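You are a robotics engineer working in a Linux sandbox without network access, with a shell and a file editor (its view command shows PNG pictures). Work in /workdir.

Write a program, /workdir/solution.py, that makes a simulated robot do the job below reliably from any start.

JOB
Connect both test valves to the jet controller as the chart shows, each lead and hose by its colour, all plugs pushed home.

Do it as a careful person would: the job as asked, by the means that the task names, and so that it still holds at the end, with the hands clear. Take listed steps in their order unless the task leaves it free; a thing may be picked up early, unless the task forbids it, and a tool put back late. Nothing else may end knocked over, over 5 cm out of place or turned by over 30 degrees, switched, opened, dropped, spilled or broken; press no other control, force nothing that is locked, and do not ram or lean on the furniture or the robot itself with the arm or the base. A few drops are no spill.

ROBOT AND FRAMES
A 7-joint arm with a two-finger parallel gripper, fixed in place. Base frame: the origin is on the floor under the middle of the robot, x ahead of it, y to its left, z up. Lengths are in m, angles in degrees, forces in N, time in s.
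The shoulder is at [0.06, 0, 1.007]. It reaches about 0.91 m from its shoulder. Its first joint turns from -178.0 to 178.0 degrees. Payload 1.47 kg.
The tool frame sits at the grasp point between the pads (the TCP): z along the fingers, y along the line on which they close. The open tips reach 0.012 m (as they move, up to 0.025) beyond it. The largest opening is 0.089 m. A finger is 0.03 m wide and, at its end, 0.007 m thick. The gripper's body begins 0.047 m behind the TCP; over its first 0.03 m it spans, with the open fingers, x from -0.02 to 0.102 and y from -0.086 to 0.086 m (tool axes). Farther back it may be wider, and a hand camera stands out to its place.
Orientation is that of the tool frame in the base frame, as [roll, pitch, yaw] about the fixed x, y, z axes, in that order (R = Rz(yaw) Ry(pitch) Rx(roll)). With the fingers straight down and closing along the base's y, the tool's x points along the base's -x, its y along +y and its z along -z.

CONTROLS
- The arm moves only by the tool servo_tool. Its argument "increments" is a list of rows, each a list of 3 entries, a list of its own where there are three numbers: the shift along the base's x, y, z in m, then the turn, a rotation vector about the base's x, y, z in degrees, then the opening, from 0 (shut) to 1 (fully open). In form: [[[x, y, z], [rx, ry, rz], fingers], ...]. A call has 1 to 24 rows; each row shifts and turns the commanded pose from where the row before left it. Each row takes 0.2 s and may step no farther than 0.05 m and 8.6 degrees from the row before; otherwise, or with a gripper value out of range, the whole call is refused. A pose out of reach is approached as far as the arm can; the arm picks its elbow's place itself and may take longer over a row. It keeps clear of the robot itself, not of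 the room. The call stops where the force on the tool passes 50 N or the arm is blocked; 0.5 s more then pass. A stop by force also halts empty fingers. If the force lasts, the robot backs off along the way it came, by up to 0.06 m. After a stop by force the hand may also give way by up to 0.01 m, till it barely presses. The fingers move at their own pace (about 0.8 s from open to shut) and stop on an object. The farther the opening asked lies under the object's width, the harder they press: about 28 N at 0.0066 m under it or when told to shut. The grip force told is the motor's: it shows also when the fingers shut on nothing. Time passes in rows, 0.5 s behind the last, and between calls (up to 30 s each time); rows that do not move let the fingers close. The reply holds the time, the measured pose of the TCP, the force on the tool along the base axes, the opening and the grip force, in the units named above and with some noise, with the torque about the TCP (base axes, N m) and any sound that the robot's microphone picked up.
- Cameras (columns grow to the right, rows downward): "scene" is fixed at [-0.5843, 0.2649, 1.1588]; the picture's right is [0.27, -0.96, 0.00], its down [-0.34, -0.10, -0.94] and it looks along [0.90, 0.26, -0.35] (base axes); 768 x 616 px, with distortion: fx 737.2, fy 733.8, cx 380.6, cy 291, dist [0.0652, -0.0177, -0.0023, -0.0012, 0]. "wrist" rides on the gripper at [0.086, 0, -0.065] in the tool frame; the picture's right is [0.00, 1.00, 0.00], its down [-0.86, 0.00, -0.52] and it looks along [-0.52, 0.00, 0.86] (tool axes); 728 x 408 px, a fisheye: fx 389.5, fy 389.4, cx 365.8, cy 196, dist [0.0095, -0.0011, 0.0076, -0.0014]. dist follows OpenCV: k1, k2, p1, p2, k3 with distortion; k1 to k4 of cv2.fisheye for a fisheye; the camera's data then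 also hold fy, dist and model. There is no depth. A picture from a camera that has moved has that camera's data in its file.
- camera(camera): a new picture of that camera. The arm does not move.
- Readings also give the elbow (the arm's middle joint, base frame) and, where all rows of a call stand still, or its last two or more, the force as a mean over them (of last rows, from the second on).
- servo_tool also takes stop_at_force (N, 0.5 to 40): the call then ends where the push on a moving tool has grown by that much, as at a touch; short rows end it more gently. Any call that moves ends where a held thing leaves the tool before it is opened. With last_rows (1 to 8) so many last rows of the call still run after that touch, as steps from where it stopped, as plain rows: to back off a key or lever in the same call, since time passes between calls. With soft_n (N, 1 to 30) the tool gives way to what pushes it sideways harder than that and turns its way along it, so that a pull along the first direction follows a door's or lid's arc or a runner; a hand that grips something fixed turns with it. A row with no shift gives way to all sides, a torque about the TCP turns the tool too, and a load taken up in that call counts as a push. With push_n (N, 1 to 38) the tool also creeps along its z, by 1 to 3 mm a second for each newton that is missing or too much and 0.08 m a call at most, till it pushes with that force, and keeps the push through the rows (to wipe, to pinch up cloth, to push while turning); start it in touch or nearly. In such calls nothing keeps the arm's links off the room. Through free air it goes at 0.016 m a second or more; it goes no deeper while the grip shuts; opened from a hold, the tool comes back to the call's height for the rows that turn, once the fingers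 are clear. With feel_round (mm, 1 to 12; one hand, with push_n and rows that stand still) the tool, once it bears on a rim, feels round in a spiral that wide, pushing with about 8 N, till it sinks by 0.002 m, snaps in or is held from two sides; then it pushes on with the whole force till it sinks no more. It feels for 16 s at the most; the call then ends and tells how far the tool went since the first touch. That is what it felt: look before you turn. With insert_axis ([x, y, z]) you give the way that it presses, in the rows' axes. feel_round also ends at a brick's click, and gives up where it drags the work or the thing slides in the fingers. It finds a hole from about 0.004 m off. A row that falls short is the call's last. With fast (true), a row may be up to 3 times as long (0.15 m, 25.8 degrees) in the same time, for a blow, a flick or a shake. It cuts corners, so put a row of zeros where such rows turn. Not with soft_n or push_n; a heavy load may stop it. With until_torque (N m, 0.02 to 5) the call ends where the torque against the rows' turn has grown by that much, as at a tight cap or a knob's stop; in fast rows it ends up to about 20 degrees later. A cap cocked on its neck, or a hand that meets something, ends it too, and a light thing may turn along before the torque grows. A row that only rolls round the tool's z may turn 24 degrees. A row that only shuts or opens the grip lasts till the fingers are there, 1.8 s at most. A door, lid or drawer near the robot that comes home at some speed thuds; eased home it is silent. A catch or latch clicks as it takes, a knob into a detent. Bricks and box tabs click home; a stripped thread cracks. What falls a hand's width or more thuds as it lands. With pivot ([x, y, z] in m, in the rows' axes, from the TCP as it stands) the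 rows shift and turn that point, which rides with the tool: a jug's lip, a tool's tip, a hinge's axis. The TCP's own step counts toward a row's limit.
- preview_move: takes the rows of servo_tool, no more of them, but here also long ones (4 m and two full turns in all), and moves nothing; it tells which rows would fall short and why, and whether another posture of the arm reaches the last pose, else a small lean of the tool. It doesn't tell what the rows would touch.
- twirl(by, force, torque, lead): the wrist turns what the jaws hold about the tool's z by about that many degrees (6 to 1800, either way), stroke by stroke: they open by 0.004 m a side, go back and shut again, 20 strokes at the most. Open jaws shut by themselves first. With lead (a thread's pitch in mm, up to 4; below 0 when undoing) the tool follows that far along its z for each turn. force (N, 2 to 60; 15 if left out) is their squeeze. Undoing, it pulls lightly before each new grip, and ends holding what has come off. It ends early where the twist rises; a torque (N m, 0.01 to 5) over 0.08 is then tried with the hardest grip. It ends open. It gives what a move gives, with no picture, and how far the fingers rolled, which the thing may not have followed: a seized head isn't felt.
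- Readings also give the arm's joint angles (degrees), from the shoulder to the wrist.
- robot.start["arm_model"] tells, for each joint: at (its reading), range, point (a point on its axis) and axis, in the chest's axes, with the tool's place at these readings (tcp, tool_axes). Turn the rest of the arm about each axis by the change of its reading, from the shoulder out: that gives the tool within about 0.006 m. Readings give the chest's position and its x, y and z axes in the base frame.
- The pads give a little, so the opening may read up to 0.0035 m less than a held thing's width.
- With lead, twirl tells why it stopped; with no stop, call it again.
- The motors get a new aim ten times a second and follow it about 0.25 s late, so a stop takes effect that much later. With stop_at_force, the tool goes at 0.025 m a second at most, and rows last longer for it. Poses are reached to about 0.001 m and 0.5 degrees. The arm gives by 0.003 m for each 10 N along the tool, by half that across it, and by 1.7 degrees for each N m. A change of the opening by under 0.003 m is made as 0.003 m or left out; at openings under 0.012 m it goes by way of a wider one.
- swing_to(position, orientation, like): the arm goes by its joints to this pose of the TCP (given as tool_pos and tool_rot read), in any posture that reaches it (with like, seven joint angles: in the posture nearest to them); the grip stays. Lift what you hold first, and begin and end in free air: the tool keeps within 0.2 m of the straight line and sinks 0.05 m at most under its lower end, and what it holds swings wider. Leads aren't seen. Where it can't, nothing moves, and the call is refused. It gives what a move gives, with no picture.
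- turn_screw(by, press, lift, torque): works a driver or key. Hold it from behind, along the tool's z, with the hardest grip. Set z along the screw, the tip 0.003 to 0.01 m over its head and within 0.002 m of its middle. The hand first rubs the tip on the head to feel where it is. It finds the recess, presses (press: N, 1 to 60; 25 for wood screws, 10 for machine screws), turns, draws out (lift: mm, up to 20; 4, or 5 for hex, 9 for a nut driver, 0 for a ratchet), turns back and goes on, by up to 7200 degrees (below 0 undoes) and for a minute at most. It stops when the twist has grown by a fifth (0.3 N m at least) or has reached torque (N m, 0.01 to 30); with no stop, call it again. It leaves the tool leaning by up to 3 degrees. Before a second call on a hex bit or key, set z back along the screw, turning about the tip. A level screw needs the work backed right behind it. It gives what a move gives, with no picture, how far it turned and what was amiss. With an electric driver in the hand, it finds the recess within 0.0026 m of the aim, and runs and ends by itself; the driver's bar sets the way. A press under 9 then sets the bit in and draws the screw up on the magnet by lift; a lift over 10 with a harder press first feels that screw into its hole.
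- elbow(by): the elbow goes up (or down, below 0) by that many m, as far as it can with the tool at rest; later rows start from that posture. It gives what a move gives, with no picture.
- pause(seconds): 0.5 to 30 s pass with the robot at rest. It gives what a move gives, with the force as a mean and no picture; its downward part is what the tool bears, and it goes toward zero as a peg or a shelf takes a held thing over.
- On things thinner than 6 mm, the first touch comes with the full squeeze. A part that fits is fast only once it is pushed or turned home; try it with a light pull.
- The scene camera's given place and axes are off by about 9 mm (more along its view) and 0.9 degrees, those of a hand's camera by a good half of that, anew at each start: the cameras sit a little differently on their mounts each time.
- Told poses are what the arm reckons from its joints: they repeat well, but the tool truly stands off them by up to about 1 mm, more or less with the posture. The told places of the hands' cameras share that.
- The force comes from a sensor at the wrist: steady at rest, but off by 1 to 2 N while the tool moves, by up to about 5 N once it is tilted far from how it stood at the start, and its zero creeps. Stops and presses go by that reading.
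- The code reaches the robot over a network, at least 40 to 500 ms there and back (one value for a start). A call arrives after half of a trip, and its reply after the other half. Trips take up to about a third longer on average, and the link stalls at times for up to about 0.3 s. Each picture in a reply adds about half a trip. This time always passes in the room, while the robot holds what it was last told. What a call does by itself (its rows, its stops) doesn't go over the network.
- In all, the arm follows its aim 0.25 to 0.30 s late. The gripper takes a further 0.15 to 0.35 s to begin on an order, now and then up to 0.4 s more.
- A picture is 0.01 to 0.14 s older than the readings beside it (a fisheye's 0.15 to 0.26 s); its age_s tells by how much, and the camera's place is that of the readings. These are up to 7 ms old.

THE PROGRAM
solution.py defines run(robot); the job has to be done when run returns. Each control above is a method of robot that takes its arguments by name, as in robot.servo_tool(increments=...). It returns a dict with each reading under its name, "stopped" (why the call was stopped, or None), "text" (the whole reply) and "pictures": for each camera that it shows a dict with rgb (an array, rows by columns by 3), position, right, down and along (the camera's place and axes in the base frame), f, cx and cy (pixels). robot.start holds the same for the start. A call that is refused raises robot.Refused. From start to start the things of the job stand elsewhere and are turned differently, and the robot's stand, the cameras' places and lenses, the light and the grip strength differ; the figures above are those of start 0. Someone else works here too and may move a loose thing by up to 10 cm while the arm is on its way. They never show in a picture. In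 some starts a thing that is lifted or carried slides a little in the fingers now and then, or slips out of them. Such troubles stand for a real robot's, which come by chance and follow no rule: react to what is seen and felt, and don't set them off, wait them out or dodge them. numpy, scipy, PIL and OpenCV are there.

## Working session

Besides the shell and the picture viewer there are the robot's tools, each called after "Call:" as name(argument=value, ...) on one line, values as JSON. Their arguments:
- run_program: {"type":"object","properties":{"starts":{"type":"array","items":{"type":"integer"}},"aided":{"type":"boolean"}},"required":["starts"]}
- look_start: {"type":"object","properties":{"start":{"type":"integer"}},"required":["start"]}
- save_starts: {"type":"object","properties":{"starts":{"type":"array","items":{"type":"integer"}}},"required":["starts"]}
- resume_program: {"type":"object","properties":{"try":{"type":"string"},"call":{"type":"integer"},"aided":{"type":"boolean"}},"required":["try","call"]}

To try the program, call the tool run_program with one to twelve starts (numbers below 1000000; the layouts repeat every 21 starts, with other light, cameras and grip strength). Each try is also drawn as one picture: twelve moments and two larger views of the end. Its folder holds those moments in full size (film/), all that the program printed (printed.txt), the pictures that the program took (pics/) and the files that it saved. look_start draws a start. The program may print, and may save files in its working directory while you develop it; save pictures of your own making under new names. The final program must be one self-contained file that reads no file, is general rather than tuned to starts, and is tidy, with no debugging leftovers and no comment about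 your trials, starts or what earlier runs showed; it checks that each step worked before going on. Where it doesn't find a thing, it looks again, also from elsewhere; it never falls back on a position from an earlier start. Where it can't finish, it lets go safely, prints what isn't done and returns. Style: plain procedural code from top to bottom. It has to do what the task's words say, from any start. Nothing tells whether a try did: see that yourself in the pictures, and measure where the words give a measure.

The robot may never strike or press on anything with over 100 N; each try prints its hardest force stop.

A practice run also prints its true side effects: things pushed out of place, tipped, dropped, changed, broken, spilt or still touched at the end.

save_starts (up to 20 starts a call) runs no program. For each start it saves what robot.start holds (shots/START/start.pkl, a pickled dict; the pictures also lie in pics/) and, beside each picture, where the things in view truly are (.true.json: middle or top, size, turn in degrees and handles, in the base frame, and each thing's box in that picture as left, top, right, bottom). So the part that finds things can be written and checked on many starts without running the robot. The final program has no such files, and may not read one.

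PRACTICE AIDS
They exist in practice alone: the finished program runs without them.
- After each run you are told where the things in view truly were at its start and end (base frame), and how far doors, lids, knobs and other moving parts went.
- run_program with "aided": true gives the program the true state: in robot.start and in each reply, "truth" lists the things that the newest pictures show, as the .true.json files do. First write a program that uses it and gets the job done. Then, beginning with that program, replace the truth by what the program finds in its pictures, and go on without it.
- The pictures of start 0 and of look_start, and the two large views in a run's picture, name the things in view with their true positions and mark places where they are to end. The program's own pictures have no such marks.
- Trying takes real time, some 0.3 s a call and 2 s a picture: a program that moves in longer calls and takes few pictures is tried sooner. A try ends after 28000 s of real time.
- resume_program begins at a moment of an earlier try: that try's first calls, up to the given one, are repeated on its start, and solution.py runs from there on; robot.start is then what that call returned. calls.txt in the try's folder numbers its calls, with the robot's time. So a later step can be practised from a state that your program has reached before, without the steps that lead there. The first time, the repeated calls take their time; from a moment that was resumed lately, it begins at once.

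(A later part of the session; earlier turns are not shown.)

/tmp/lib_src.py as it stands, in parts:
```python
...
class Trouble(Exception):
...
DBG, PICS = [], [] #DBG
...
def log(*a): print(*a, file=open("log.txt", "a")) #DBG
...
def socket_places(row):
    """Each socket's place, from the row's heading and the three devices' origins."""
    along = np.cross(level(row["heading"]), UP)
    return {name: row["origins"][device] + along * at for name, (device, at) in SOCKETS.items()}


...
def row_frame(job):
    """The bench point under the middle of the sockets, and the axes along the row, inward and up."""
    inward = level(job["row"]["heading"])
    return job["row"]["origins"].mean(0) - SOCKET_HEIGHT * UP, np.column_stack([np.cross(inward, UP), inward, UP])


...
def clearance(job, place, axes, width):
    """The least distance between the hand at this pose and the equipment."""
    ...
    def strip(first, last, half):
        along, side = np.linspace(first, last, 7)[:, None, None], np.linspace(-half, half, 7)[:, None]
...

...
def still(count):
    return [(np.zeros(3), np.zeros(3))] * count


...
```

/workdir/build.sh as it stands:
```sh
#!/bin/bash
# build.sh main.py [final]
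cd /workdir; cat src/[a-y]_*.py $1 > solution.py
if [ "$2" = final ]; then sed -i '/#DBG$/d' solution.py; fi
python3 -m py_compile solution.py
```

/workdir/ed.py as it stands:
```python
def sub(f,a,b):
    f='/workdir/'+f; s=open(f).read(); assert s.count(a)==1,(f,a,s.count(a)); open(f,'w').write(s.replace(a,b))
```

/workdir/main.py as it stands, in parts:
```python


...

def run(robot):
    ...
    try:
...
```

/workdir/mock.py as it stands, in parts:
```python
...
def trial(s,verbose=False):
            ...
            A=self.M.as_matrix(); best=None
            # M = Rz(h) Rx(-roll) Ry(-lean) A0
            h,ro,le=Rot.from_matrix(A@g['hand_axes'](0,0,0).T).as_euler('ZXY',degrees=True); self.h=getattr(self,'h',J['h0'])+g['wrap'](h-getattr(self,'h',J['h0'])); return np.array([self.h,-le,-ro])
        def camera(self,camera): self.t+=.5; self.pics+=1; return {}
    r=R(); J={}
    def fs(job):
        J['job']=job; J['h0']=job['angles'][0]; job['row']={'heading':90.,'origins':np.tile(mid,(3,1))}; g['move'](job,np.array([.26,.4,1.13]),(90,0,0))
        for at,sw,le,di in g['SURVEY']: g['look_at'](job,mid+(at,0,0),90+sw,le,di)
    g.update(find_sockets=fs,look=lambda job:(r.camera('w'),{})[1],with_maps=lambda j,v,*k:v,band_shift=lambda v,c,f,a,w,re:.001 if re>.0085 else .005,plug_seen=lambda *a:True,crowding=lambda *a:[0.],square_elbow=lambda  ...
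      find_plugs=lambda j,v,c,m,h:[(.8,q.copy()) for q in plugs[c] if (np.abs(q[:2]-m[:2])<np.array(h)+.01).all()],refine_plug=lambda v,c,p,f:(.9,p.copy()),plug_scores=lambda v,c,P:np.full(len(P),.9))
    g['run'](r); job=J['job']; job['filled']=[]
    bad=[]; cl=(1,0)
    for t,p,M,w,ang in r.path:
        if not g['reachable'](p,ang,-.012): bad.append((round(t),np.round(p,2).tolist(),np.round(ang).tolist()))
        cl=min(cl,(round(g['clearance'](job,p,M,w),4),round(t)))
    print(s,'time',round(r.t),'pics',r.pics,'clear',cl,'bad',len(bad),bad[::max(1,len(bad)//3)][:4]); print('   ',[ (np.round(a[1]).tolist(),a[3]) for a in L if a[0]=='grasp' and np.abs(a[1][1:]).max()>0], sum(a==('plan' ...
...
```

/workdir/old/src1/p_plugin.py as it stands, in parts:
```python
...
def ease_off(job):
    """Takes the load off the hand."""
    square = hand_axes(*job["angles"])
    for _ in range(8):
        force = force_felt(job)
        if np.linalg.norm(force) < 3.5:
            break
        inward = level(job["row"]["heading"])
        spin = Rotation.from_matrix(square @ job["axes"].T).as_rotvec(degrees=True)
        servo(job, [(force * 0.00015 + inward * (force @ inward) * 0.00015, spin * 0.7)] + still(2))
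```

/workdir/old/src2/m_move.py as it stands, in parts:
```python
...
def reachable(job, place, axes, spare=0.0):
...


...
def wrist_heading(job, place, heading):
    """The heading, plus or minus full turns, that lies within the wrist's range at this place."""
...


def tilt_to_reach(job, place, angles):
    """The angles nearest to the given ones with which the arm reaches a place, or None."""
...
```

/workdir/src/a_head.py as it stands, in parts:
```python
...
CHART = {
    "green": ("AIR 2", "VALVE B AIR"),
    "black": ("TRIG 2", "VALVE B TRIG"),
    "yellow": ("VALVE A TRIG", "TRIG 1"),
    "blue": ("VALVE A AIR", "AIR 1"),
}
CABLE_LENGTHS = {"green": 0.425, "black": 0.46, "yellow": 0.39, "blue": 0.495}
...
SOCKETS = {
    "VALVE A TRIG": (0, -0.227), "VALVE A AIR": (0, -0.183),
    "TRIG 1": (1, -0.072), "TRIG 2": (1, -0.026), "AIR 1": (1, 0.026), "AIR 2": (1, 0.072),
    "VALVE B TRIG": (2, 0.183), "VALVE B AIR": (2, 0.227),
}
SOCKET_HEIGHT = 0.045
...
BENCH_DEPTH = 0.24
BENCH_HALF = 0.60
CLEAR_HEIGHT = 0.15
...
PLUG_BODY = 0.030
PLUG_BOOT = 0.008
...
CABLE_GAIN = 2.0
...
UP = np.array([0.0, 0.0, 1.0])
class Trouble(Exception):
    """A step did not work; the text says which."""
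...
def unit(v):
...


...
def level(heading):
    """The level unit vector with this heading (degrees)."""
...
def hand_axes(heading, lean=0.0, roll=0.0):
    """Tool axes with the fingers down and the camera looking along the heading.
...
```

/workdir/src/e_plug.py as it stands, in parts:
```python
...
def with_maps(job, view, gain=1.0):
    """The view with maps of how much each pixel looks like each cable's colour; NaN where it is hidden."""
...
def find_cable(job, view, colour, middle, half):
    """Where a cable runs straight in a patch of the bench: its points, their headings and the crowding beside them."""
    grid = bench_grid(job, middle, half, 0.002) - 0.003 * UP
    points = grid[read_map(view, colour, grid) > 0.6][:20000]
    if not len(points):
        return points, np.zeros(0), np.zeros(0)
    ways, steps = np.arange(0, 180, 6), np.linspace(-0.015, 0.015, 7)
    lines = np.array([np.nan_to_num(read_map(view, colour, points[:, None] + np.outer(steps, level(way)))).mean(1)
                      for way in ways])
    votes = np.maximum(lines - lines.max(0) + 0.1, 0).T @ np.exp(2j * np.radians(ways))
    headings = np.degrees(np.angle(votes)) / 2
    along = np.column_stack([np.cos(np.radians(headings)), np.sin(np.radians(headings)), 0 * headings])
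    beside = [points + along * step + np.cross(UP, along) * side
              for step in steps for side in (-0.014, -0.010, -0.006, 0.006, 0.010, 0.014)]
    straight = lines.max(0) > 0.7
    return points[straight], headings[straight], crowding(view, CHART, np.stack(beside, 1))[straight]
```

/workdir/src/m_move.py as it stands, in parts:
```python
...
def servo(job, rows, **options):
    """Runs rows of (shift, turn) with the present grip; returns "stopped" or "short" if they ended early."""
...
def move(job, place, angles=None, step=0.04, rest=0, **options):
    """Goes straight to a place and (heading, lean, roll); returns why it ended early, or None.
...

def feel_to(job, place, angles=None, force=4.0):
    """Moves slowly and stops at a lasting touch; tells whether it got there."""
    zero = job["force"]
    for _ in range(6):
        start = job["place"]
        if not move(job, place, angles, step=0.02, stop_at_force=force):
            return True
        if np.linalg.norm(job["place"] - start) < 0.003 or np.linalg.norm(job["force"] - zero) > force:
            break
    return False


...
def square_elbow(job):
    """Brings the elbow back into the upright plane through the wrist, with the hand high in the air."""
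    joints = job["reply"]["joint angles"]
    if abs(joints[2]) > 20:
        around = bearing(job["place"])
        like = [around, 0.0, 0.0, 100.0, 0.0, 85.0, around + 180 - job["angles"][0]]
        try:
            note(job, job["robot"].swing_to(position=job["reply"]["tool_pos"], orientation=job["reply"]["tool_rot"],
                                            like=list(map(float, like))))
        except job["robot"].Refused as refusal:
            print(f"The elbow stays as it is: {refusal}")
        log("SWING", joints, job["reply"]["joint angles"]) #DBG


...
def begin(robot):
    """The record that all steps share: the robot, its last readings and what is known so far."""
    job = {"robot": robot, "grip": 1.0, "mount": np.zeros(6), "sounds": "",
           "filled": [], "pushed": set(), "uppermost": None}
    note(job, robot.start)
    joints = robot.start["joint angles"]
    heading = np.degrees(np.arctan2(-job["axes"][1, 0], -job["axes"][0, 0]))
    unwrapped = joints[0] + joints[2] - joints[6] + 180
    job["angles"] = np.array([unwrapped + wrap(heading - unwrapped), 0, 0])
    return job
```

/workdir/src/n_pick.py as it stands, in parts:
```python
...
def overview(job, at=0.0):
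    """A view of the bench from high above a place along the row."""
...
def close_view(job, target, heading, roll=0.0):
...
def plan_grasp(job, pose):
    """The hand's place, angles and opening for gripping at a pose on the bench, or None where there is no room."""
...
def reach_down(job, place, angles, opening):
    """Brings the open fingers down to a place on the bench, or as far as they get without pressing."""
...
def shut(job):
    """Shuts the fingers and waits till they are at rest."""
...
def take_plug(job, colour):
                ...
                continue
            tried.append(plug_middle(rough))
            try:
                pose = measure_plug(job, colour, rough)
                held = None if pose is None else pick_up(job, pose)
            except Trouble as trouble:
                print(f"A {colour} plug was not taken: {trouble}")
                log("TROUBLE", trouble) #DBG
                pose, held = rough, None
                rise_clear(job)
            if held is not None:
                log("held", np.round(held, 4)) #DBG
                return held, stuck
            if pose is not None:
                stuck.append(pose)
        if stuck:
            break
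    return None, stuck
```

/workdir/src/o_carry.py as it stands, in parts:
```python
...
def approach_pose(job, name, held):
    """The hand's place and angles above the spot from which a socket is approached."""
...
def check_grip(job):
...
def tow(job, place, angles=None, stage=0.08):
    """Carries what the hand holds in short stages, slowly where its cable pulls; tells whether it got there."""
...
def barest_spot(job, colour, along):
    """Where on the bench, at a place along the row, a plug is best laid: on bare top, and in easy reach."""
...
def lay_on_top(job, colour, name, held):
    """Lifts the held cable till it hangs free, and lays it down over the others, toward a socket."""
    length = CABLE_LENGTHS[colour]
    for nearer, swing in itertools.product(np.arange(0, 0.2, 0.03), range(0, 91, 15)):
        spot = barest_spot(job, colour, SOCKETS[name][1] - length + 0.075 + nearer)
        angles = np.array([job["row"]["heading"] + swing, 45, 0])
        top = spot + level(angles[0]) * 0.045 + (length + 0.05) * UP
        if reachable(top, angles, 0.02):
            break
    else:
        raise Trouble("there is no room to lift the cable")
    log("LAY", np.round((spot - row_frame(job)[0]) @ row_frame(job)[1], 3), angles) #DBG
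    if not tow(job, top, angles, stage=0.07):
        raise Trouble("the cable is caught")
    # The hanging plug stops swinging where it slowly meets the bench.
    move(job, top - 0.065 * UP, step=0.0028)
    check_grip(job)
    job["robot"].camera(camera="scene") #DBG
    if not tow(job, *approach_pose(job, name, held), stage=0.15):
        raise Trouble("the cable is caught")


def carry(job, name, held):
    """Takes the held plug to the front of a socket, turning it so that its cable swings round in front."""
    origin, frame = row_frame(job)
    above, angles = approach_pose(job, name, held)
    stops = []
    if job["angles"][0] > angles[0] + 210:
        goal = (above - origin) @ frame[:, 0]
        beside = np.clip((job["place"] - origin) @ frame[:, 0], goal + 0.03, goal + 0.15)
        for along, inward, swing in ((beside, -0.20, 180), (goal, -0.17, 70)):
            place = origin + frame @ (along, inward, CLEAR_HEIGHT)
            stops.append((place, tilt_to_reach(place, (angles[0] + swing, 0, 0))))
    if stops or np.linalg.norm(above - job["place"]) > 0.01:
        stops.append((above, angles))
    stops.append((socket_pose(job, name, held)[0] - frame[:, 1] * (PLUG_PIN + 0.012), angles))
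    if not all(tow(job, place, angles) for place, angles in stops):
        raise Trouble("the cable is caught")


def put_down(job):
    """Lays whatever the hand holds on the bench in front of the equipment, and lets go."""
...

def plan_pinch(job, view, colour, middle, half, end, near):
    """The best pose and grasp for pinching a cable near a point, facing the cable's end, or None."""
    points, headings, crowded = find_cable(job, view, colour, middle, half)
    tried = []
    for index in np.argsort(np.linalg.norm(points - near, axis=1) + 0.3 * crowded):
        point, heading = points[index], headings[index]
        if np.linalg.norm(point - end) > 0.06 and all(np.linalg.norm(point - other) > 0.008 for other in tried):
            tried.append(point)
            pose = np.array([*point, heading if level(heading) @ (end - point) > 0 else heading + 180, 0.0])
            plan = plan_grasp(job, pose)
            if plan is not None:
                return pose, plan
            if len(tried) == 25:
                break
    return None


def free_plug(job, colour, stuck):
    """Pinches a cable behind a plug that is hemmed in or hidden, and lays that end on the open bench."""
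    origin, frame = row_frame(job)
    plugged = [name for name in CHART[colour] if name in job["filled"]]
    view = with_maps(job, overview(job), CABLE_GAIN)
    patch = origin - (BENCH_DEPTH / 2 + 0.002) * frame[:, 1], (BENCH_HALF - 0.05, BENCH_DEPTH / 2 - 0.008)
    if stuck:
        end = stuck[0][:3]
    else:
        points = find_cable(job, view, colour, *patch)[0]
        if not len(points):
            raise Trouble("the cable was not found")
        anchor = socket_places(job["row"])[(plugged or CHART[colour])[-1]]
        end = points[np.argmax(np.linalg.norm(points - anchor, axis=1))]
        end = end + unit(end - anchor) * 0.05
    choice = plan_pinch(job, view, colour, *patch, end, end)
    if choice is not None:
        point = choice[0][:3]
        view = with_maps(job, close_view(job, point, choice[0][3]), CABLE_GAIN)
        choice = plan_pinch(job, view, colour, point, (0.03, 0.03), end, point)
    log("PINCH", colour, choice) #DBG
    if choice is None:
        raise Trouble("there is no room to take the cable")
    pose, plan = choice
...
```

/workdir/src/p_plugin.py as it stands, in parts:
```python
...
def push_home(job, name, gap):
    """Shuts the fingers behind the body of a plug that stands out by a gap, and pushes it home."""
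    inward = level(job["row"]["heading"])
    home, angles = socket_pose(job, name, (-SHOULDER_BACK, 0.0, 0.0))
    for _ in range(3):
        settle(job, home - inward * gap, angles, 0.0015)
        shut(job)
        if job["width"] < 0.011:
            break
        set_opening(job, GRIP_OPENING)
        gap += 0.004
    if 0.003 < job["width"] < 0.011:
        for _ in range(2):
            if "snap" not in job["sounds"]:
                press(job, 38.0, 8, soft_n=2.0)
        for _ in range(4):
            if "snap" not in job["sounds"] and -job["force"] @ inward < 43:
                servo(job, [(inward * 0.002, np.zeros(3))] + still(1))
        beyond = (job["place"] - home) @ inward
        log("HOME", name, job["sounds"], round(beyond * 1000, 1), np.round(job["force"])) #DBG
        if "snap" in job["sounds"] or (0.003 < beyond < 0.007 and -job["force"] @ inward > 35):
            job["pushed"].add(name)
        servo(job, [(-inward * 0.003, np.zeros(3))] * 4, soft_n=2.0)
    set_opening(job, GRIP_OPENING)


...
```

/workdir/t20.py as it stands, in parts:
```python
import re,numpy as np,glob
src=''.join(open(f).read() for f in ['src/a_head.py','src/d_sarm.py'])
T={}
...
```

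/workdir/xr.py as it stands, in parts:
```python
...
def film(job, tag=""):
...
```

View /workdir/v/a.png

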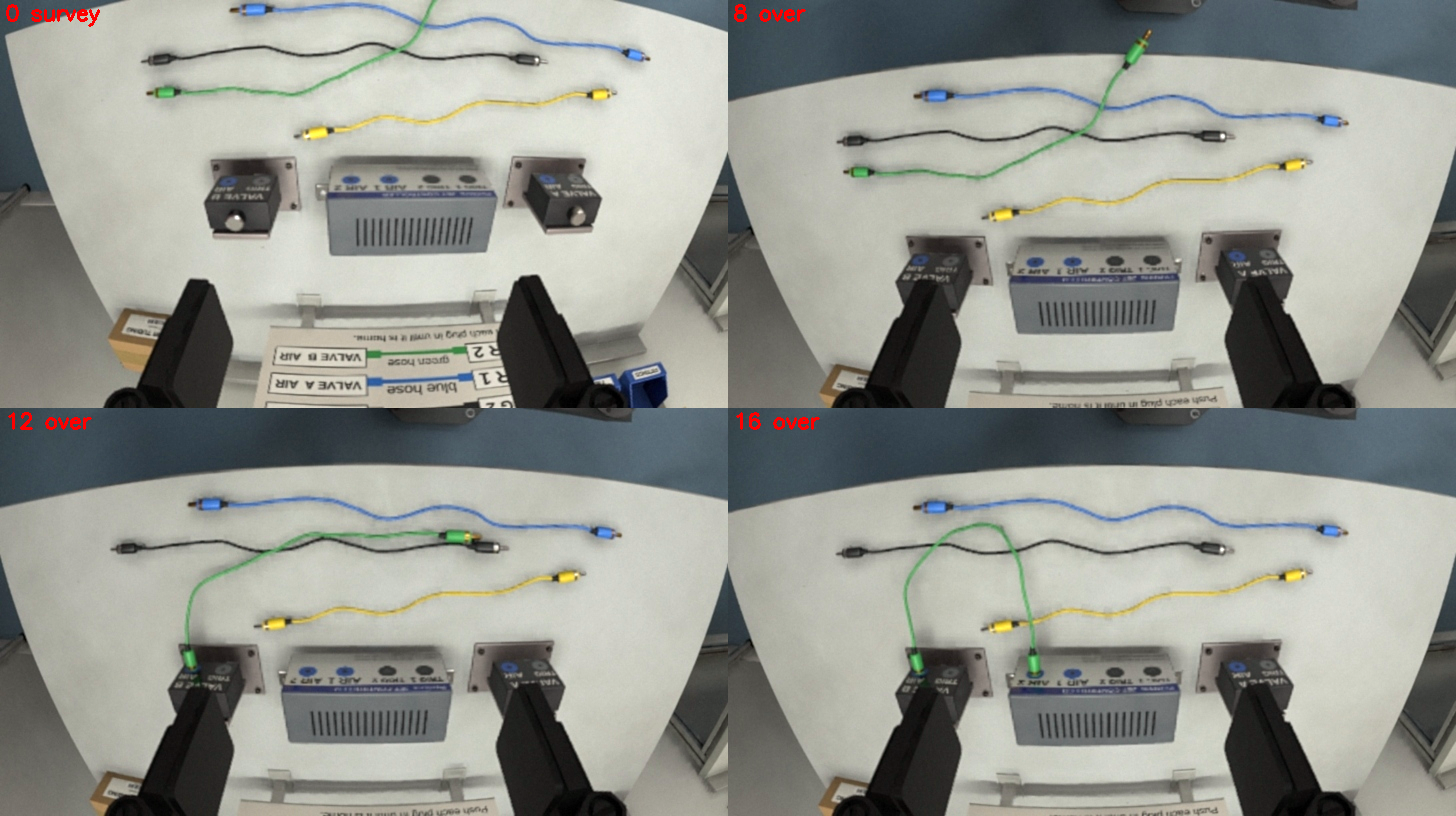

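```bash
cd /workdir; cp -r src old/src3; cat > /tmp/e1.py <<'EOF'
import sys; sys.path.insert(0,'/workdir')
from ed import sub
sub('src/a_head.py','BENCH_HALF = 0.60','BENCH_HALF = 0.54')
sub('src/m_move.py','if abs(joints[2]) > 20:','if abs(joints[2]) > 45:')
sub('src/m_move.py','''"filled": [], "pushed": set(), "uppermost": None}''','''"filled": [], "pushed": set(), "pinched": []}''')
sub('src/n_pick.py','''                pose, held = rough, None
''','''                pose, held = rough if score > 0.62 else None, None
''')
sub('src/e_plug.py','for side in (-0.014, -0.010, -0.006, 0.006, 0.010, 0.014)]','for side in (-0.018, -0.014, -0.010, -0.006, 0.006, 0.010, 0.014, 0.018)]')
s=open('src/o_carry.py').read()
a=s.index('        top = spot + level(angles[0]) * 0.045'); b=s.index('def carry(')
s=s[:a]+'''        top = spot + level(angles[0]) * 0.028 + (length + 0.035) * UP
        if reachable(top, angles, 0.02) and reachable(top - 0.13 * UP, angles, 0.02):
            break
    else:
        raise Trouble("there is no room to lift the cable")
    log("LAY", np.round((spot - row_frame(job)[0]) @ row_frame(job)[1], 3), angles) #DBG
    # The far plug slides in under the hand and leaves the bench; a fast rise would set it swinging.
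    if not (tow(job, top - 0.13 * UP, angles, stage=0.07) and feel_to(job, top, angles, 6.0, step=0.003)):
        raise Trouble("the cable is caught")
    check_grip(job)
    film(job, "top") #DBG
    move(job, top - 0.04 * UP + 0.04 * row_frame(job)[1][:, 0], step=0.0035, rest=1)
    film(job, "down") #DBG
    if not tow(job, *approach_pose(job, name, held), stage=0.15):
        raise Trouble("the cable is caught")


'''+s[b:]
a=s.index('def plan_pinch(')
s=s[:a]+'''def plan_pinch(job, view, colour, middle, half, end, near):
    """The best pose and grasp for pinching a cable near a point, facing the cable's end, or None."""
    points, headings, crowded = find_cable(job, view, colour, middle, half)
    shunned = [(end, 0.06)] + [(point, 0.025) for point in job["pinched"][-4:]]
    for index in np.argsort(np.linalg.norm(points - near, axis=1) + 0.8 * crowded):
        point, heading = points[index], headings[index]
        if len(shunned) < 30 and all(np.linalg.norm(point - other) > radius for other, radius in shunned):
            shunned.append((point, 0.008))
            pose = np.array([*point, heading if level(heading) @ (end - point) > 0 else heading + 180, 0.0])
            plan = plan_grasp(job, pose)
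            if plan is not None:
                return pose, plan
    return None


def pinch_cable(job, colour, stuck, anchor):
    """Pinches a cable near a stuck plug, or else far from a point; returns the pinch's pose and the cable's end."""
    origin, frame = row_frame(job)
    view = with_maps(job, overview(job), CABLE_GAIN)
    patch = origin - (BENCH_DEPTH / 2 + 0.002) * frame[:, 1], (BENCH_HALF, BENCH_DEPTH / 2 - 0.008)
    if stuck:
        end = stuck[0][:3]
    else:
        points = find_cable(job, view, colour, *patch)[0]
        if not len(points):
            raise Trouble("the cable was not found")
        end = points[np.argmax(np.linalg.norm(points - anchor, axis=1))]
        end = end + unit((end - anchor) * (1, 1, 0)) * 0.05
    choice = plan_pinch(job, view, colour, *patch, end, end)
    if choice is not None:
        point = choice[0][:3]
        view = with_maps(job, close_view(job, point, choice[0][3]), CABLE_GAIN)
        choice = plan_pinch(job, view, colour, point, (0.04, 0.04), end, point)
        job["pinched"].append(point if choice is None else choice[0][:3])
    log("PINCH", colour, choice and (np.round((choice[0][:3] - origin) @ frame, 3), np.round(choice[1][1]))) #DBG
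    if choice is None:
        raise Trouble("there is no room to take the cable")
    reach_down(job, *choice[1])
    if np.linalg.norm(job["place"] - choice[1][0]) > 0.005:
        raise Trouble("the fingers met something beside the cable")
    shut(job)
    job["least_width"] = 0.002
    check_grip(job)
    return choice[0], end


def free_plug(job, colour, stuck):
    """Takes a cable behind a plug that is hemmed in or hidden, and lays that end on the open bench."""
    origin, frame = row_frame(job)
    plugged = [name for name in CHART[colour] if name in job["filled"]]
    anchor = socket_places(job["row"])[(plugged or CHART[colour])[-1]] - frame[:, 1] * (PLUG_BODY + PLUG_BOOT)
    pose, end = pinch_cable(job, colour, stuck, anchor)
    along, heading, height = np.clip((end - origin) @ frame[:, 0], -0.3, 0.3), pose[3], CLEAR_HEIGHT
    leash = 0.97 * np.linalg.norm(pose[:3] - anchor) if plugged else np.inf
    # A cable with one end plugged in is led along the row, and never farther from its socket than it lay.
    if plugged:
        along, heading = max(SOCKETS[plugged[0]][1] - CABLE_LENGTHS[colour] + 0.11, -0.35), job["row"]["heading"] + 90
        height = min(max(CABLE_LENGTHS[colour] - leash - 0.02, CLEAR_HEIGHT), SOCKET_HEIGHT + 0.02 + 0.85 * leash)
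    spot = barest_spot(job, colour, along) - level(heading) * min(np.linalg.norm(end - pose[:3]), 0.15)
    for point, up, facing in ((pose[:3], 0.07, pose[3]), (pose[:3], height, pose[3]),
                              (spot + level(heading) * 0.06, height, heading), (spot, 0.05, heading)):
        outward = (point - anchor) * (1, 1, 0)
        room = np.sqrt(max(leash ** 2 - (up - 0.02 - SOCKET_HEIGHT) ** 2, 0.0))
        place = anchor + unit(outward) * min(np.linalg.norm(outward), room) + (up - SOCKET_HEIGHT) * UP
        angles = job["angles"] if up == 0.07 else tilt_to_reach(place, (wrist_heading(place, facing), 0, 0))
        if clearance(job, place, hand_axes(*angles), job["width"]) < 0.002 or not tow(job, place, angles):
            break
    put_down(job)
'''
open('src/o_carry.py','w').write(s)
sub('src/m_move.py','def feel_to(job, place, angles=None, force=4.0):','def feel_to(job, place, angles=None, force=4.0, step=0.02):')
sub('src/m_move.py','if not move(job, place, angles, step=0.02, stop_at_force=force):','if not move(job, place, angles, step=step, stop_at_force=force):')
sub('src/p_plugin.py','''        if "snap" in job["sounds"] or (0.003 < beyond < 0.007 and -job["force"] @ inward > 35):
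            job["pushed"].add(name)
        servo(job, [(-inward * 0.003, np.zeros(3))] * 4, soft_n=2.0)
''','''        firm = 0.003 < beyond < 0.007 and -job["force"] @ inward > 35
        servo(job, [(-inward * 0.003, np.zeros(3))] * 4, soft_n=2.0)
        if firm or "snap" in job["sounds"]:
            job["pushed"].add(name)
''')
open('src/a_zdbh.py','a').write('''def film(job, tag=""): #DBG
    r = job["robot"].camera(camera="scene"); origin, frame = row_frame(job) #DBG
    T = [(t["name"].split()[0][:3], np.round((np.array(t["centre"]) - origin) @ frame * 1000).astype(int).tolist()) for t in r.get("truth") or [] if "plug" in t["name"]] #DBG
    log("FILM", tag, np.round((job["place"] - origin) @ frame * 1000).astype(int).tolist(), " ".join(f"{n}{c}".replace(" ", "") for n, c in T if c[2] < 44 or c[2] > 47)) #DBG
''')
EOF
python3 /tmp/e1.py; python3 lg.py runs/016_start8 455 472 | cut -c1-170
```

```text
457 21.9 509.0 804.1 r 168.0 -0.8 -89.8 F 0.0 -0.1 0.1 T 0.02 0.0 0.01 w22.3 g0.0 j7 170.6  
458 18.6 487.0 787.3 r 167.9 0.7 -90.3 F -0.3 -0.1 -0.1 T -0.01 -0.04 0.01 w22.3 g0.0 j7 169.0  
459 19.2 481.5 785.1 r 168.1 0.2 -90.3 F -0.2 0.1 0.1 T -0.02 -0.02 0.01 w22.3 g0.0 j7 169.2  
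461 18.2 481.2 785.1 r 168.1 0.2 -90.3 F 0.0 0.1 0.1 T 0.0 -0.02 -0.01 w6.7 g26.8 j7 169.3  
463 17.4 486.7 782.3 r 167.9 -1.7 -89.9 F -0.4 -35.9 3.5 T 0.12 -0.04 0.0 w7.6 g28.0 j7 170.1  
466 17.3 487.1 782.2 r 167.9 -1.8 -89.9 F 0.4 -38.6 4.7 T 0.11 -0.01 -0.01 w7.6 g27.7 j7 170.2  
HOME VALVE A AIR  0.2 [  0. -44.  12.]
470 17.3 491.5 783.8 r 167.8 -2.0 -89.9 F 0.5 -3.2 0.9 T 0.09 -0.03 0.0 w7.6 g27.7 j7 170.2 STOP 2: the force on the tool passed its limit at 50 N (the readings are from 
471 17.3 491.8 783.5 r 167.8 -2.0 -89.9 F -0.1 -0.1 0.1 T 0.01 -0.01 0.0 w22.1 g0.1 j7 170.2  
```

```bash
cd /workdir; cat > /tmp/e2.py <<'EOF'
import sys; sys.path.insert(0,'/workdir')
from ed import sub
sub('src/p_plugin.py','''        for _ in range(4):
            if "snap" not in job["sounds"] and -job["force"] @ inward < 43:
                servo(job, [(inward * 0.002, np.zeros(3))] + still(1))
        beyond = (job["place"] - home) @ inward
''','''        for _ in range(8):
            beyond = (job["place"] - home) @ inward
            if "snap" in job["sounds"] or -job["force"] @ inward > (47 if beyond < 0.003 else 42):
                break
            servo(job, [(inward * 0.002, np.zeros(3))] + still(1))
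''')
sub('mock.py',"g.update(find_sockets=fs,","g.update(film=lambda *a:0,find_sockets=fs,")
EOF
python3 /tmp/e2.py; ./build.sh main.py; python3 mock.py 0 3 6 7 8 9 10 12 15 2>&1 | cut -c1-250
```

```text
All eight plugs are home.
0 time 468 pics 44 clear (np.float64(0.0024), 256) bad 0 []
    [([181.0, 0.0, 18.0], np.float64(4.1))] 0
All eight plugs are home.
3 time 493 pics 46 clear (np.float64(0.0049), 47) bad 0 []
    [([170.0, 0.0, 15.0], np.float64(4.9))] 1
All eight plugs are home.
6 time 467 pics 44 clear (np.float64(0.004), 82) bad 0 []
    [([181.0, 0.0, 15.0], np.float64(4.9))] 0
All eight plugs are home.
7 time 466 pics 44 clear (np.float64(0.004), 335) bad 4 [(306, [0.09, 0.57, 0.87], [90.0, 0.0, -6.0]), (306, [0.09, 0.57, 0.89], [90.0, 0.0, -6.0]), (450, [-0.01, 0.57, 0.87], [90.0, -0.0, -15.0]), (450, [-0.0, 0.57, 0.89], [90.0, -0.0, -15.0])]
    [([182.0, 0.0, 15.0], np.float64(4.9))] 0
All eight plugs are home.
8 time 469 pics 44 clear (np.float64(0.0048), 337) bad 5 [(42, [0.14, 0.32, 0.86], [224.0, -6.0, -15.0]), (42, [0.15, 0.32, 0.86], [224.0, -3.0, -11.0]), (42, [0.16, 0.31, 0.86], [224.0, -0.0, -6.0]), (43, [0.17, 0.31, 0.86], [224.0, 3.0, -1.0])]
    [([224.0, 18.0, 0.0], np.float64(5.6))] 0
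All eight plugs are home.
9 time 463 pics 44 clear (np.float64(0.004), 332) bad 4 [(303, [0.09, 0.57, 0.87], [90.0, -0.0, -6.0]), (303, [0.09, 0.57, 0.89], [90.0, -0.0, -6.0]), (447, [-0.01, 0.57, 0.87], [90.0, -0.0, -15.0]), (447, [-0.0, 0.57, 0.89], [90.0, -0.0, -15.0])]
    [([179.0, 6.0, 9.0], np.float64(4.8))] 0
All eight plugs are home.
10 time 472 pics 44 clear (np.float64(0.0044), 260) bad 0 []
    [([177.0, -6.0, 0.0], np.float64(7.3)), ([183.0, 0.0, -9.0], np.float64(6.2))] 0
All eight plugs are home.
12 time 459 pics 44 clear (np.float64(0.0035), 253) bad 0 []
    [([186.0, 0.0, -3.0], np.float64(8.1)), ([175.0, 0.0, 18.0], np.float64(4.1)), ([180.0, 0.0, -3.0], np.float64(8.1)), ([176.0, 6.0, -6.0], np.float64(5.7)), ([180.0, 0.0, -3.0], np.float64(8.1))] 0
All eight plugs are home.
15 time 461 pics 44 clear (np.float64(0.0041), 331) bad 0 []
    [([184.0, 0.0, 6.0], np.float64(7.1)), ([180.0, 0.0, -3.0], np.float64(8.1)), ([181.0, 0.0, -12.0], np.float64(5.7)), ([180.0, 0.0, -3.0], np.float64(8.1))] 0
```

Call:
run_program(starts=[24,28,22,35], aided=true)

```text
start 24: the program ran to its end; ended at 621 s after 378 calls; force stops 0; side effects: none; picture: runs/019_start24/film.png
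truly, at the start (base frame, m): blue air hose middle [0.234, 0.392, 0.743]; blue hose plug middle [-0.013, 0.403, 0.747], turned 88.0 degrees; blue hose plug middle [0.482, 0.38, 0.747], turned 88.0 degrees; black trigger lead middle [0.343, 0.488, 0.743]; black plug middle [0.117, 0.452, 0.747], turned 96.0 degrees; black plug middle [0.57, 0.523, 0.747], turned 96.0 degrees; green air hose middle [0.19, 0.501, 0.744]; green hose plug middle [-0.017, 0.541, 0.747], turned -100.0 degrees; green hose plug middle [0.394, 0.444, 0.747], turned 70.0 degrees; yellow trigger lead middle [0.296, 0.512, 0.744]; yellow plug middle [0.129, 0.601, 0.747], turned 48.0 degrees; yellow plug middle [0.484, 0.466, 0.747], turned -100.0 degrees
truly, at the end (base frame, m): blue air hose middle [0.171, 0.45, 0.76]; blue hose plug middle [0.276, 0.573, 0.785], turned 5.0 degrees; blue hose plug middle [0.067, 0.573, 0.785], turned 6.0 degrees; black trigger lead middle [0.33, 0.459, 0.762]; black plug middle [0.433, 0.572, 0.785], turned 49.0 degrees; black plug middle [0.224, 0.573, 0.785], turned -178.0 degrees; green air hose middle [0.392, 0.467, 0.763]; green hose plug middle [0.477, 0.573, 0.785], turned 179.0 degrees; green hose plug middle [0.322, 0.573, 0.785], turned 180.0 degrees; yellow trigger lead middle [0.087, 0.479, 0.765]; yellow plug middle [0.023, 0.573, 0.785], turned -180.0 degrees; yellow plug middle [0.178, 0.573, 0.785], turned 180.0 degrees
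All eight plugs are home.

start 28: the program ran to its end; ended at 470 s after 305 calls; force stops 0; side effects: none; picture: runs/019_start28/film.png
truly, at the start (base frame, m): blue air hose middle [0.12, 0.448, 0.743]; blue hose plug middle [-0.128, 0.438, 0.747], turned 92.0 degrees; blue hose plug middle [0.368, 0.455, 0.747], turned 92.0 degrees; black trigger lead middle [0.266, 0.496, 0.743]; black plug middle [0.036, 0.488, 0.747], turned 92.0 degrees; black plug middle [0.496, 0.501, 0.747], turned 92.0 degrees; green air hose middle [0.235, 0.564, 0.743]; green hose plug middle [0.024, 0.546, 0.747], turned 95.0 degrees; green hose plug middle [0.447, 0.579, 0.747], turned -86.0 degrees; yellow trigger lead middle [0.133, 0.594, 0.743]; yellow plug middle [-0.061, 0.586, 0.747], turned 92.0 degrees; yellow plug middle [0.327, 0.599, 0.747], turned 93.0 degrees
truly, at the end (base frame, m): blue air hose middle [0.068, 0.5, 0.761]; blue hose plug middle [0.176, 0.623, 0.785], turned 136.0 degrees; blue hose plug middle [-0.033, 0.623, 0.785], turned 3.0 degrees; black trigger lead middle [0.229, 0.51, 0.761]; black plug middle [0.333, 0.623, 0.785], turned 16.0 degrees; black plug middle [0.124, 0.623, 0.785], turned -179.0 degrees; green air hose middle [0.297, 0.516, 0.762]; green hose plug middle [0.377, 0.623, 0.785], turned 14.0 degrees; green hose plug middle [0.222, 0.623, 0.785], turned 179.0 degrees; yellow trigger lead middle [-0.002, 0.526, 0.763]; yellow plug middle [0.078, 0.623, 0.785], turned 180.0 degrees; yellow plug middle [-0.077, 0.623, 0.785], turned 180.0 degrees
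All eight plugs are home.

start 22: the program ran to its end; ended at 490 s after 307 calls; force stops 0; side effects: none; picture: runs/019_start22/film.png
truly, at the start (base frame, m): blue air hose middle [0.365, 0.423, 0.743]; blue hose plug middle [0.119, 0.394, 0.747], turned 97.0 degrees; blue hose plug middle [0.612, 0.449, 0.747], turned 97.0 degrees; black trigger lead middle [0.31, 0.483, 0.744]; black plug middle [0.085, 0.45, 0.747], turned -92.0 degrees; black plug middle [0.536, 0.519, 0.747], turned 99.0 degrees; green air hose middle [0.164, 0.482, 0.743]; green hose plug middle [-0.047, 0.487, 0.747], turned 87.0 degrees; green hose plug middle [0.374, 0.462, 0.747], turned -93.0 degrees; yellow trigger lead middle [0.254, 0.53, 0.743]; yellow plug middle [0.06, 0.541, 0.747], turned 86.0 degrees; yellow plug middle [0.447, 0.516, 0.747], turned 87.0 degrees
truly, at the end (base frame, m): blue air hose middle [0.175, 0.451, 0.761]; blue hose plug middle [0.276, 0.573, 0.785], turned 175.0 degrees; blue hose plug middle [0.067, 0.573, 0.785], turned 11.0 degrees; black trigger lead middle [0.33, 0.461, 0.762]; black plug middle [0.433, 0.573, 0.785], turned 7.0 degrees; black plug middle [0.224, 0.573, 0.785], turned -179.0 degrees; green air hose middle [0.399, 0.465, 0.763]; green hose plug middle [0.477, 0.573, 0.785], turned 1.0 degrees; green hose plug middle [0.322, 0.572, 0.785], turned 179.0 degrees; yellow trigger lead middle [0.098, 0.476, 0.763]; yellow plug middle [0.178, 0.573, 0.785], turned 178.0 degrees; yellow plug middle [0.023, 0.573, 0.785], turned 177.0 degrees
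All eight plugs are home.

start 35: the program ran to its end; ended at 569 s after 304 calls; force stops 0; side effects: none; picture: runs/019_start35/film.png
truly, at the start (base frame, m): blue air hose middle [0.395, 0.353, 0.743]; blue hose plug middle [0.147, 0.349, 0.747], turned 92.0 degrees; blue hose plug middle [0.643, 0.344, 0.747], turned 87.0 degrees; black trigger lead middle [0.237, 0.374, 0.743]; black plug middle [0.009, 0.358, 0.747], turned 94.0 degrees; black plug middle [0.467, 0.388, 0.747], turned 94.0 degrees; green air hose middle [0.409, 0.482, 0.743]; green hose plug middle [0.205, 0.435, 0.747], turned 106.0 degrees; green hose plug middle [0.613, 0.527, 0.747], turned -62.0 degrees; yellow trigger lead middle [0.247, 0.483, 0.743]; yellow plug middle [0.053, 0.474, 0.747], turned 92.0 degrees; yellow plug middle [0.441, 0.486, 0.747], turned -89.0 degrees
truly, at the end (base frame, m): blue air hose middle [0.221, 0.4, 0.761]; blue hose plug middle [0.326, 0.523, 0.785], turned 0.0 degrees; blue hose plug middle [0.117, 0.523, 0.785], turned 113.0 degrees; black trigger lead middle [0.379, 0.41, 0.761]; black plug middle [0.483, 0.523, 0.785], turned 12.0 degrees; black plug middle [0.274, 0.523, 0.785], turned -180.0 degrees; green air hose middle [0.448, 0.416, 0.762]; green hose plug middle [0.527, 0.523, 0.785], turned 1.0 degrees; green hose plug middle [0.372, 0.523, 0.785], turned 180.0 degrees; yellow trigger lead middle [0.149, 0.426, 0.763]; yellow plug middle [0.228, 0.523, 0.785], turned 163.0 degrees; yellow plug middle [0.073, 0.523, 0.785], turned 178.0 degrees
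All eight plugs are home.
```

```bash
cd /workdir; cat > sm.py <<'EOF'
import sys,re,glob
# short summary per run
for d in sys.argv[1:]:
    t=0; out=[]; lay=None; home=[]
    for l in open(d+'/log.txt'):
        l=l.replace('np.float64','').replace('array','')
        if l.startswith('  '): t=float(l.split()[0]); continue
        if l.startswith('CONNECT'): col=l.split()[1]; out.append(f"\n {t:.0f} {col[:3]}>{''.join(l.split()[2:])}")
        elif l.startswith('LAY'):
            lay=[round(float(x)*1000) for x in re.findall(r'-?\d*\.\d*',l)[:2]]; out.append(f"lay{lay}")
        elif l.startswith('FILM top'):
            m=[x for x in l.split() if x.startswith(col[:3]+'[')]; out.append('top'+''.join(x[3:] for x in m if int(x.split(',')[2][:-1])<200))
        elif l.startswith('FOUND'):
            m=re.findall(r'\(([\d.]+), \[(-?[\d.]+), (-?[\d.]+), .*?\], (-?\d+)\)',l); out.append('F'+''.join(f"({a},{float(b)*1000:.0f},{float(c)*1000:.0f},{h})" for a,b,c,h in m[:2] if float(a)>.45))
        elif l.startswith('plan None'): out.append('NOPLAN')
        elif l.startswith('grasp'): out.append('g'+re.sub(r'\s+',' ',l[6:].strip()).replace('.',' ',3).replace(' depth ','d').replace('  ',' '))
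        elif l.startswith('in hand'): out.append('ih'+l.split()[2])
        elif l.startswith('touch'): out.append('t'+l.split()[1])
        elif l.startswith('felt'): out.append('f'+l.split()[1])
        elif l.startswith('pressed'): out.append('p'+l.split()[1])
        elif l.startswith('HOME'): out.append('H '+re.sub(r'\s+',' ',re.sub(r'HOME (VALVE . \w+|\w+ \d)','',l).strip()))
        elif l.startswith('gap'):
            w=l.split()
            if w[-2]!='True' or w[-1]=='None' or abs(float(w[-1]))>1.5: out.append('GAP:'+''.join(w[1:-2])+':'+w[-2][0]+w[-1])
        elif l.startswith(('TROUBLE','SNAG','PINCH','SWING')): out.append(re.sub(r'\s+',' ',l.strip())[:70])
    print(d,' '.join(out),f'\n end {t:.0f}')
EOF
python3 sm.py runs/019_*
```

```text
runs/019_start22 
 31 gre>VALVEBAIR F(0.89,137,-125,-4)(0.85,-308,-98,176) g[176 0 0 ]d7.2 lay[-123, -100] top[-116,-79,39] ih0.0 t3.8 p9.5 H snap 4.5 [ -7. -36. 5.] 
 95 gre>AIR2 F(0.86,-97,-127,158) g[157 0 0 ]d3.5 ih-2.8 t3.1 p7.4 p8.1 H -3.7 [ -3. -47. 7.] 
 142 bla>VALVEBTRIG F(0.91,-183,-139,184)(0.83,296,-66,11) g[186 0 0 ]d7.1 lay[-202, -130] top[-228,-133,38] ih-0.3 t8.3 H snap 4.6 [ 1. -34. 0.] 
 210 bla>TRIG2 F(0.84,-188,-119,173) g[172 0 0 ]d7.1 ih-0.7 t7.9 H snap 4.7 [ -0. -36. 1.] 
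 249 yel>TRIG1 F(0.8,-201,-42,173)(0.79,210,-71,-6) g[175 0 18 ]d2.9 lay[-387, -130] top[-388,-142,39] ih-0.9 t7.4 p11.7 H snap 3.8 [ -1. -37. 4.] 
 314 yel>VALVEATRIG F(0.79,-356,-95,153) g[155 -0 0 ]d8.1 ih1.1 t1.3 f9.8 H snap 4.3 [ 1. -37. 7.] 
 363 blu>AIR1 F(0.88,-142,-192,184)(0.85,375,-136,5) g[186 0 0 ]d6.9 lay[-394, -130] top[-389,-173,38] ih-1.1 t3.6 p8.5 H snap 4.7 [ -1. -37. 1.] 
 435 blu>VALVEAAIR F(0.83,-375,-143,172) g[174 0 0 ]d7.1 ih0.0 t5.4 p9.4 H snap 4.4 [ -0. -35. 5.] GAP:VALVEBTRIG:T1.8 
 end 490
runs/019_start24 
 32 gre>VALVEBAIR F(0.87,155,-144,340)(0.81,-279,-42,168) g[170 0 15 ]d2.3 lay[-123, -100] top[-131,-81,38] ih2.0 t4.7 p7.8 H snap 3.3 [ -5. -35. 3.] 
 101 gre>AIR2 F(0.85,-107,-72,147) g[148 0 0 ]d6.0 ih-1.0 t3.0 p7.4 p8.4 H snap 4.6 [ -1. -37. 1.] 
 148 bla>VALVEBTRIG F(0.83,-144,-135,198)(0.81,333,-61,5) g[198 0 0 ]d5.9 lay[-202, -130] top[-204,-138,39] ih2.3 t-1.3 f11.9 
 218 bla>TRIG2 F(0.8,-198,-30,156) NOPLAN PINCH black (([-0.142, -0.054, 0.004]), ([160., 0., 0.])) 
 255 bla>TRIG2 F(0.84,-168,-126,174) g[178 0 0 ]d5.8 ih1.7 t6.1 p9.7 H snap 4.2 [ -1. -31. 4.] 
 298 yel>TRIG1 F(0.7,243,-126,350)(0.65,-140,13,138) NOPLAN g[348 0 0 ]d-8.9 PINCH yellow (([ 0.008, -0.078, 0.004]), ([156., 0., 0.])) 
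 359 yel>TRIG1 SWING [-16.0, -14.1, 71.9, 97.7, 10.3, 91.3, 144.7] [61.2, -3.2, 4.0,  F(0.8,127,-98,75)(0.72,27,-62,42) g[76 0 0 ]d5.7 lay[-387, -130] top[-404,-121,41] ih-0.9 t6.2 p9.7 H snap 4.2 [ -1. -35. 4.] 
 450 yel>VALVEATRIG F(0.74,-387,-110,176) g[179 0 0 ]d5.9 ih-0.6 t8.2 H snap 4.6 [ 0. -23. -1.] 
 490 blu>AIR1 F(0.88,243,-206,-5)(0.87,-274,-189,181) g[183 0 0 ]d6.0 lay[-394, -130] top[-412,-73,38] ih-1.0 t3.6 p7.6 H snap 4.6 [ -1. -36. -0.] 
 560 blu>VALVEAAIR F(0.82,-400,-149,177) g[176 0 0 ]d5.9 ih-0.5 t3.1 p5.0 p8.9 H snap 4.7 [ 1. -37. 2.] GAP:VALVEBTRIG:T1.6 
 end 621
runs/019_start28 
 30 gre>VALVEBAIR F(0.84,-139,-90,182)(0.83,308,-55,4) g[184 0 0 ]d6.8 lay[-123, -120] top[-141,-133,38] ih0.1 t3.1 p5.1 p8.2 H snap 4.9 [ -5. -42. 6.] 
 96 gre>AIR2 F(0.84,-119,-91,164) g[165 0 0 ]d6.7 ih-0.3 t6.6 p10.0 H snap 4.4 [ -3. -39. 7.] 
 136 bla>VALVEBTRIG F(0.88,-125,-150,184)(0.78,358,-134,3) g[184 0 0 ]d6.6 lay[-202, -130] top[-203,-117,38] ih-0.1 t8.2 H snap 4.3 [ -5. -38. 7.] 
 199 bla>TRIG2 F(0.82,-203,-144,176) g[176 0 0 ]d7.0 ih1.7 t6.9 p10.1 H snap 4.7 [ -0. -28. 2.] 
 241 yel>TRIG1 F(0.79,-225,-43,176)(0.78,188,-34,2) g[178 0 18 ]d2.4 lay[-387, -100] top[-368,-186,52] ih-0.7 t7.6 H snap 5.0 [ 0. -36. 2.] 
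 305 yel>VALVEATRIG F(0.73,-377,-115,172) g[171 0 0 ]d6.7 ih-0.8 t6.5 p10.1 H snap 4.9 [ 3. -38. 7.] 
 346 blu>AIR1 F(0.9,229,-180,2)(0.86,-292,-199,179) g[180 0 0 ]d6.6 lay[-364, -130] top[-332,-93,33] ih0.5 t4.9 p9.4 H snap 4.7 [ -1. -38. 3.] 
 415 blu>VALVEAAIR F(0.78,-400,-70,158) g[158 0 0 ]d6.9 ih-0.9 t4.0 p7.9 H snap 5.0 [ 0. -36. 2.] GAP:VALVEBTRIG:T1.6 GAP:TRIG2:T1.7 
 end 470
runs/019_start35 
 37 gre>VALVEBAIR F(0.8,-106,-101,194)(0.73,325,-1,28) g[194 0 0 ]d7.4 lay[-123, -130] top[-134,-130,36] ih-0.4 t4.7 p9.5 H snap 3.5 [ -2. -29. 1.] 
 110 gre>AIR2 F(0.9,-115,-183,184) g[185 0 0 ]d3.7 ih-1.5 t3.6 p8.1 H snap 3.4 [ -2. -29. 1.] 
 160 bla>VALVEBTRIG F(0.85,-303,-174,175)(0.8,182,-146,2) g[176 0 -3 ]d6.4 lay[-202, -130] top[-198,-145,34] ih0.1 t5.5 p9.4 H snap 3.0 [ -5. -33. 3.] 
 240 bla>TRIG2 F(0.81,-204,-110,170) g[168 0 0 ]d7.3 ih1.6 t7.1 p9.9 H snap 3.8 [ -4. -38. 7.] 
 290 yel>TRIG1 F(0.73,131,-93,334)(0.7,-263,-63,194) g[198 0 0 ]d7.2 lay[-387, -130] top[-381,-102,40] ih-1.0 t6.5 p9.5 H snap 4.0 [ 0. -36. 1.] 
 373 yel>VALVEATRIG F(0.71,-338,-92,150) g[151 0 0 ]d7.5 ih-0.2 t6.1 p10.5 H snap 3.6 [ 0. -40. 7.] 
 420 blu>AIR1 F(0.85,-165,-195,185)(0.81,356,-192,-4) g[187 0 -6 ]d5.7 lay[-394, -130] top[-420,-149,35] ih-1.0 t2.6 p8.2 H snap 3.8 [ -0. -24. 0.] 
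 500 blu>VALVEAAIR F(0.79,-397,-157,177) g[179 0 0 ]d7.2 ih-0.2 t4.2 p8.5 H snap 4.2 [ 0. -37. 2.] GAP:VALVEBTRIG:T1.6 
 end 568
```

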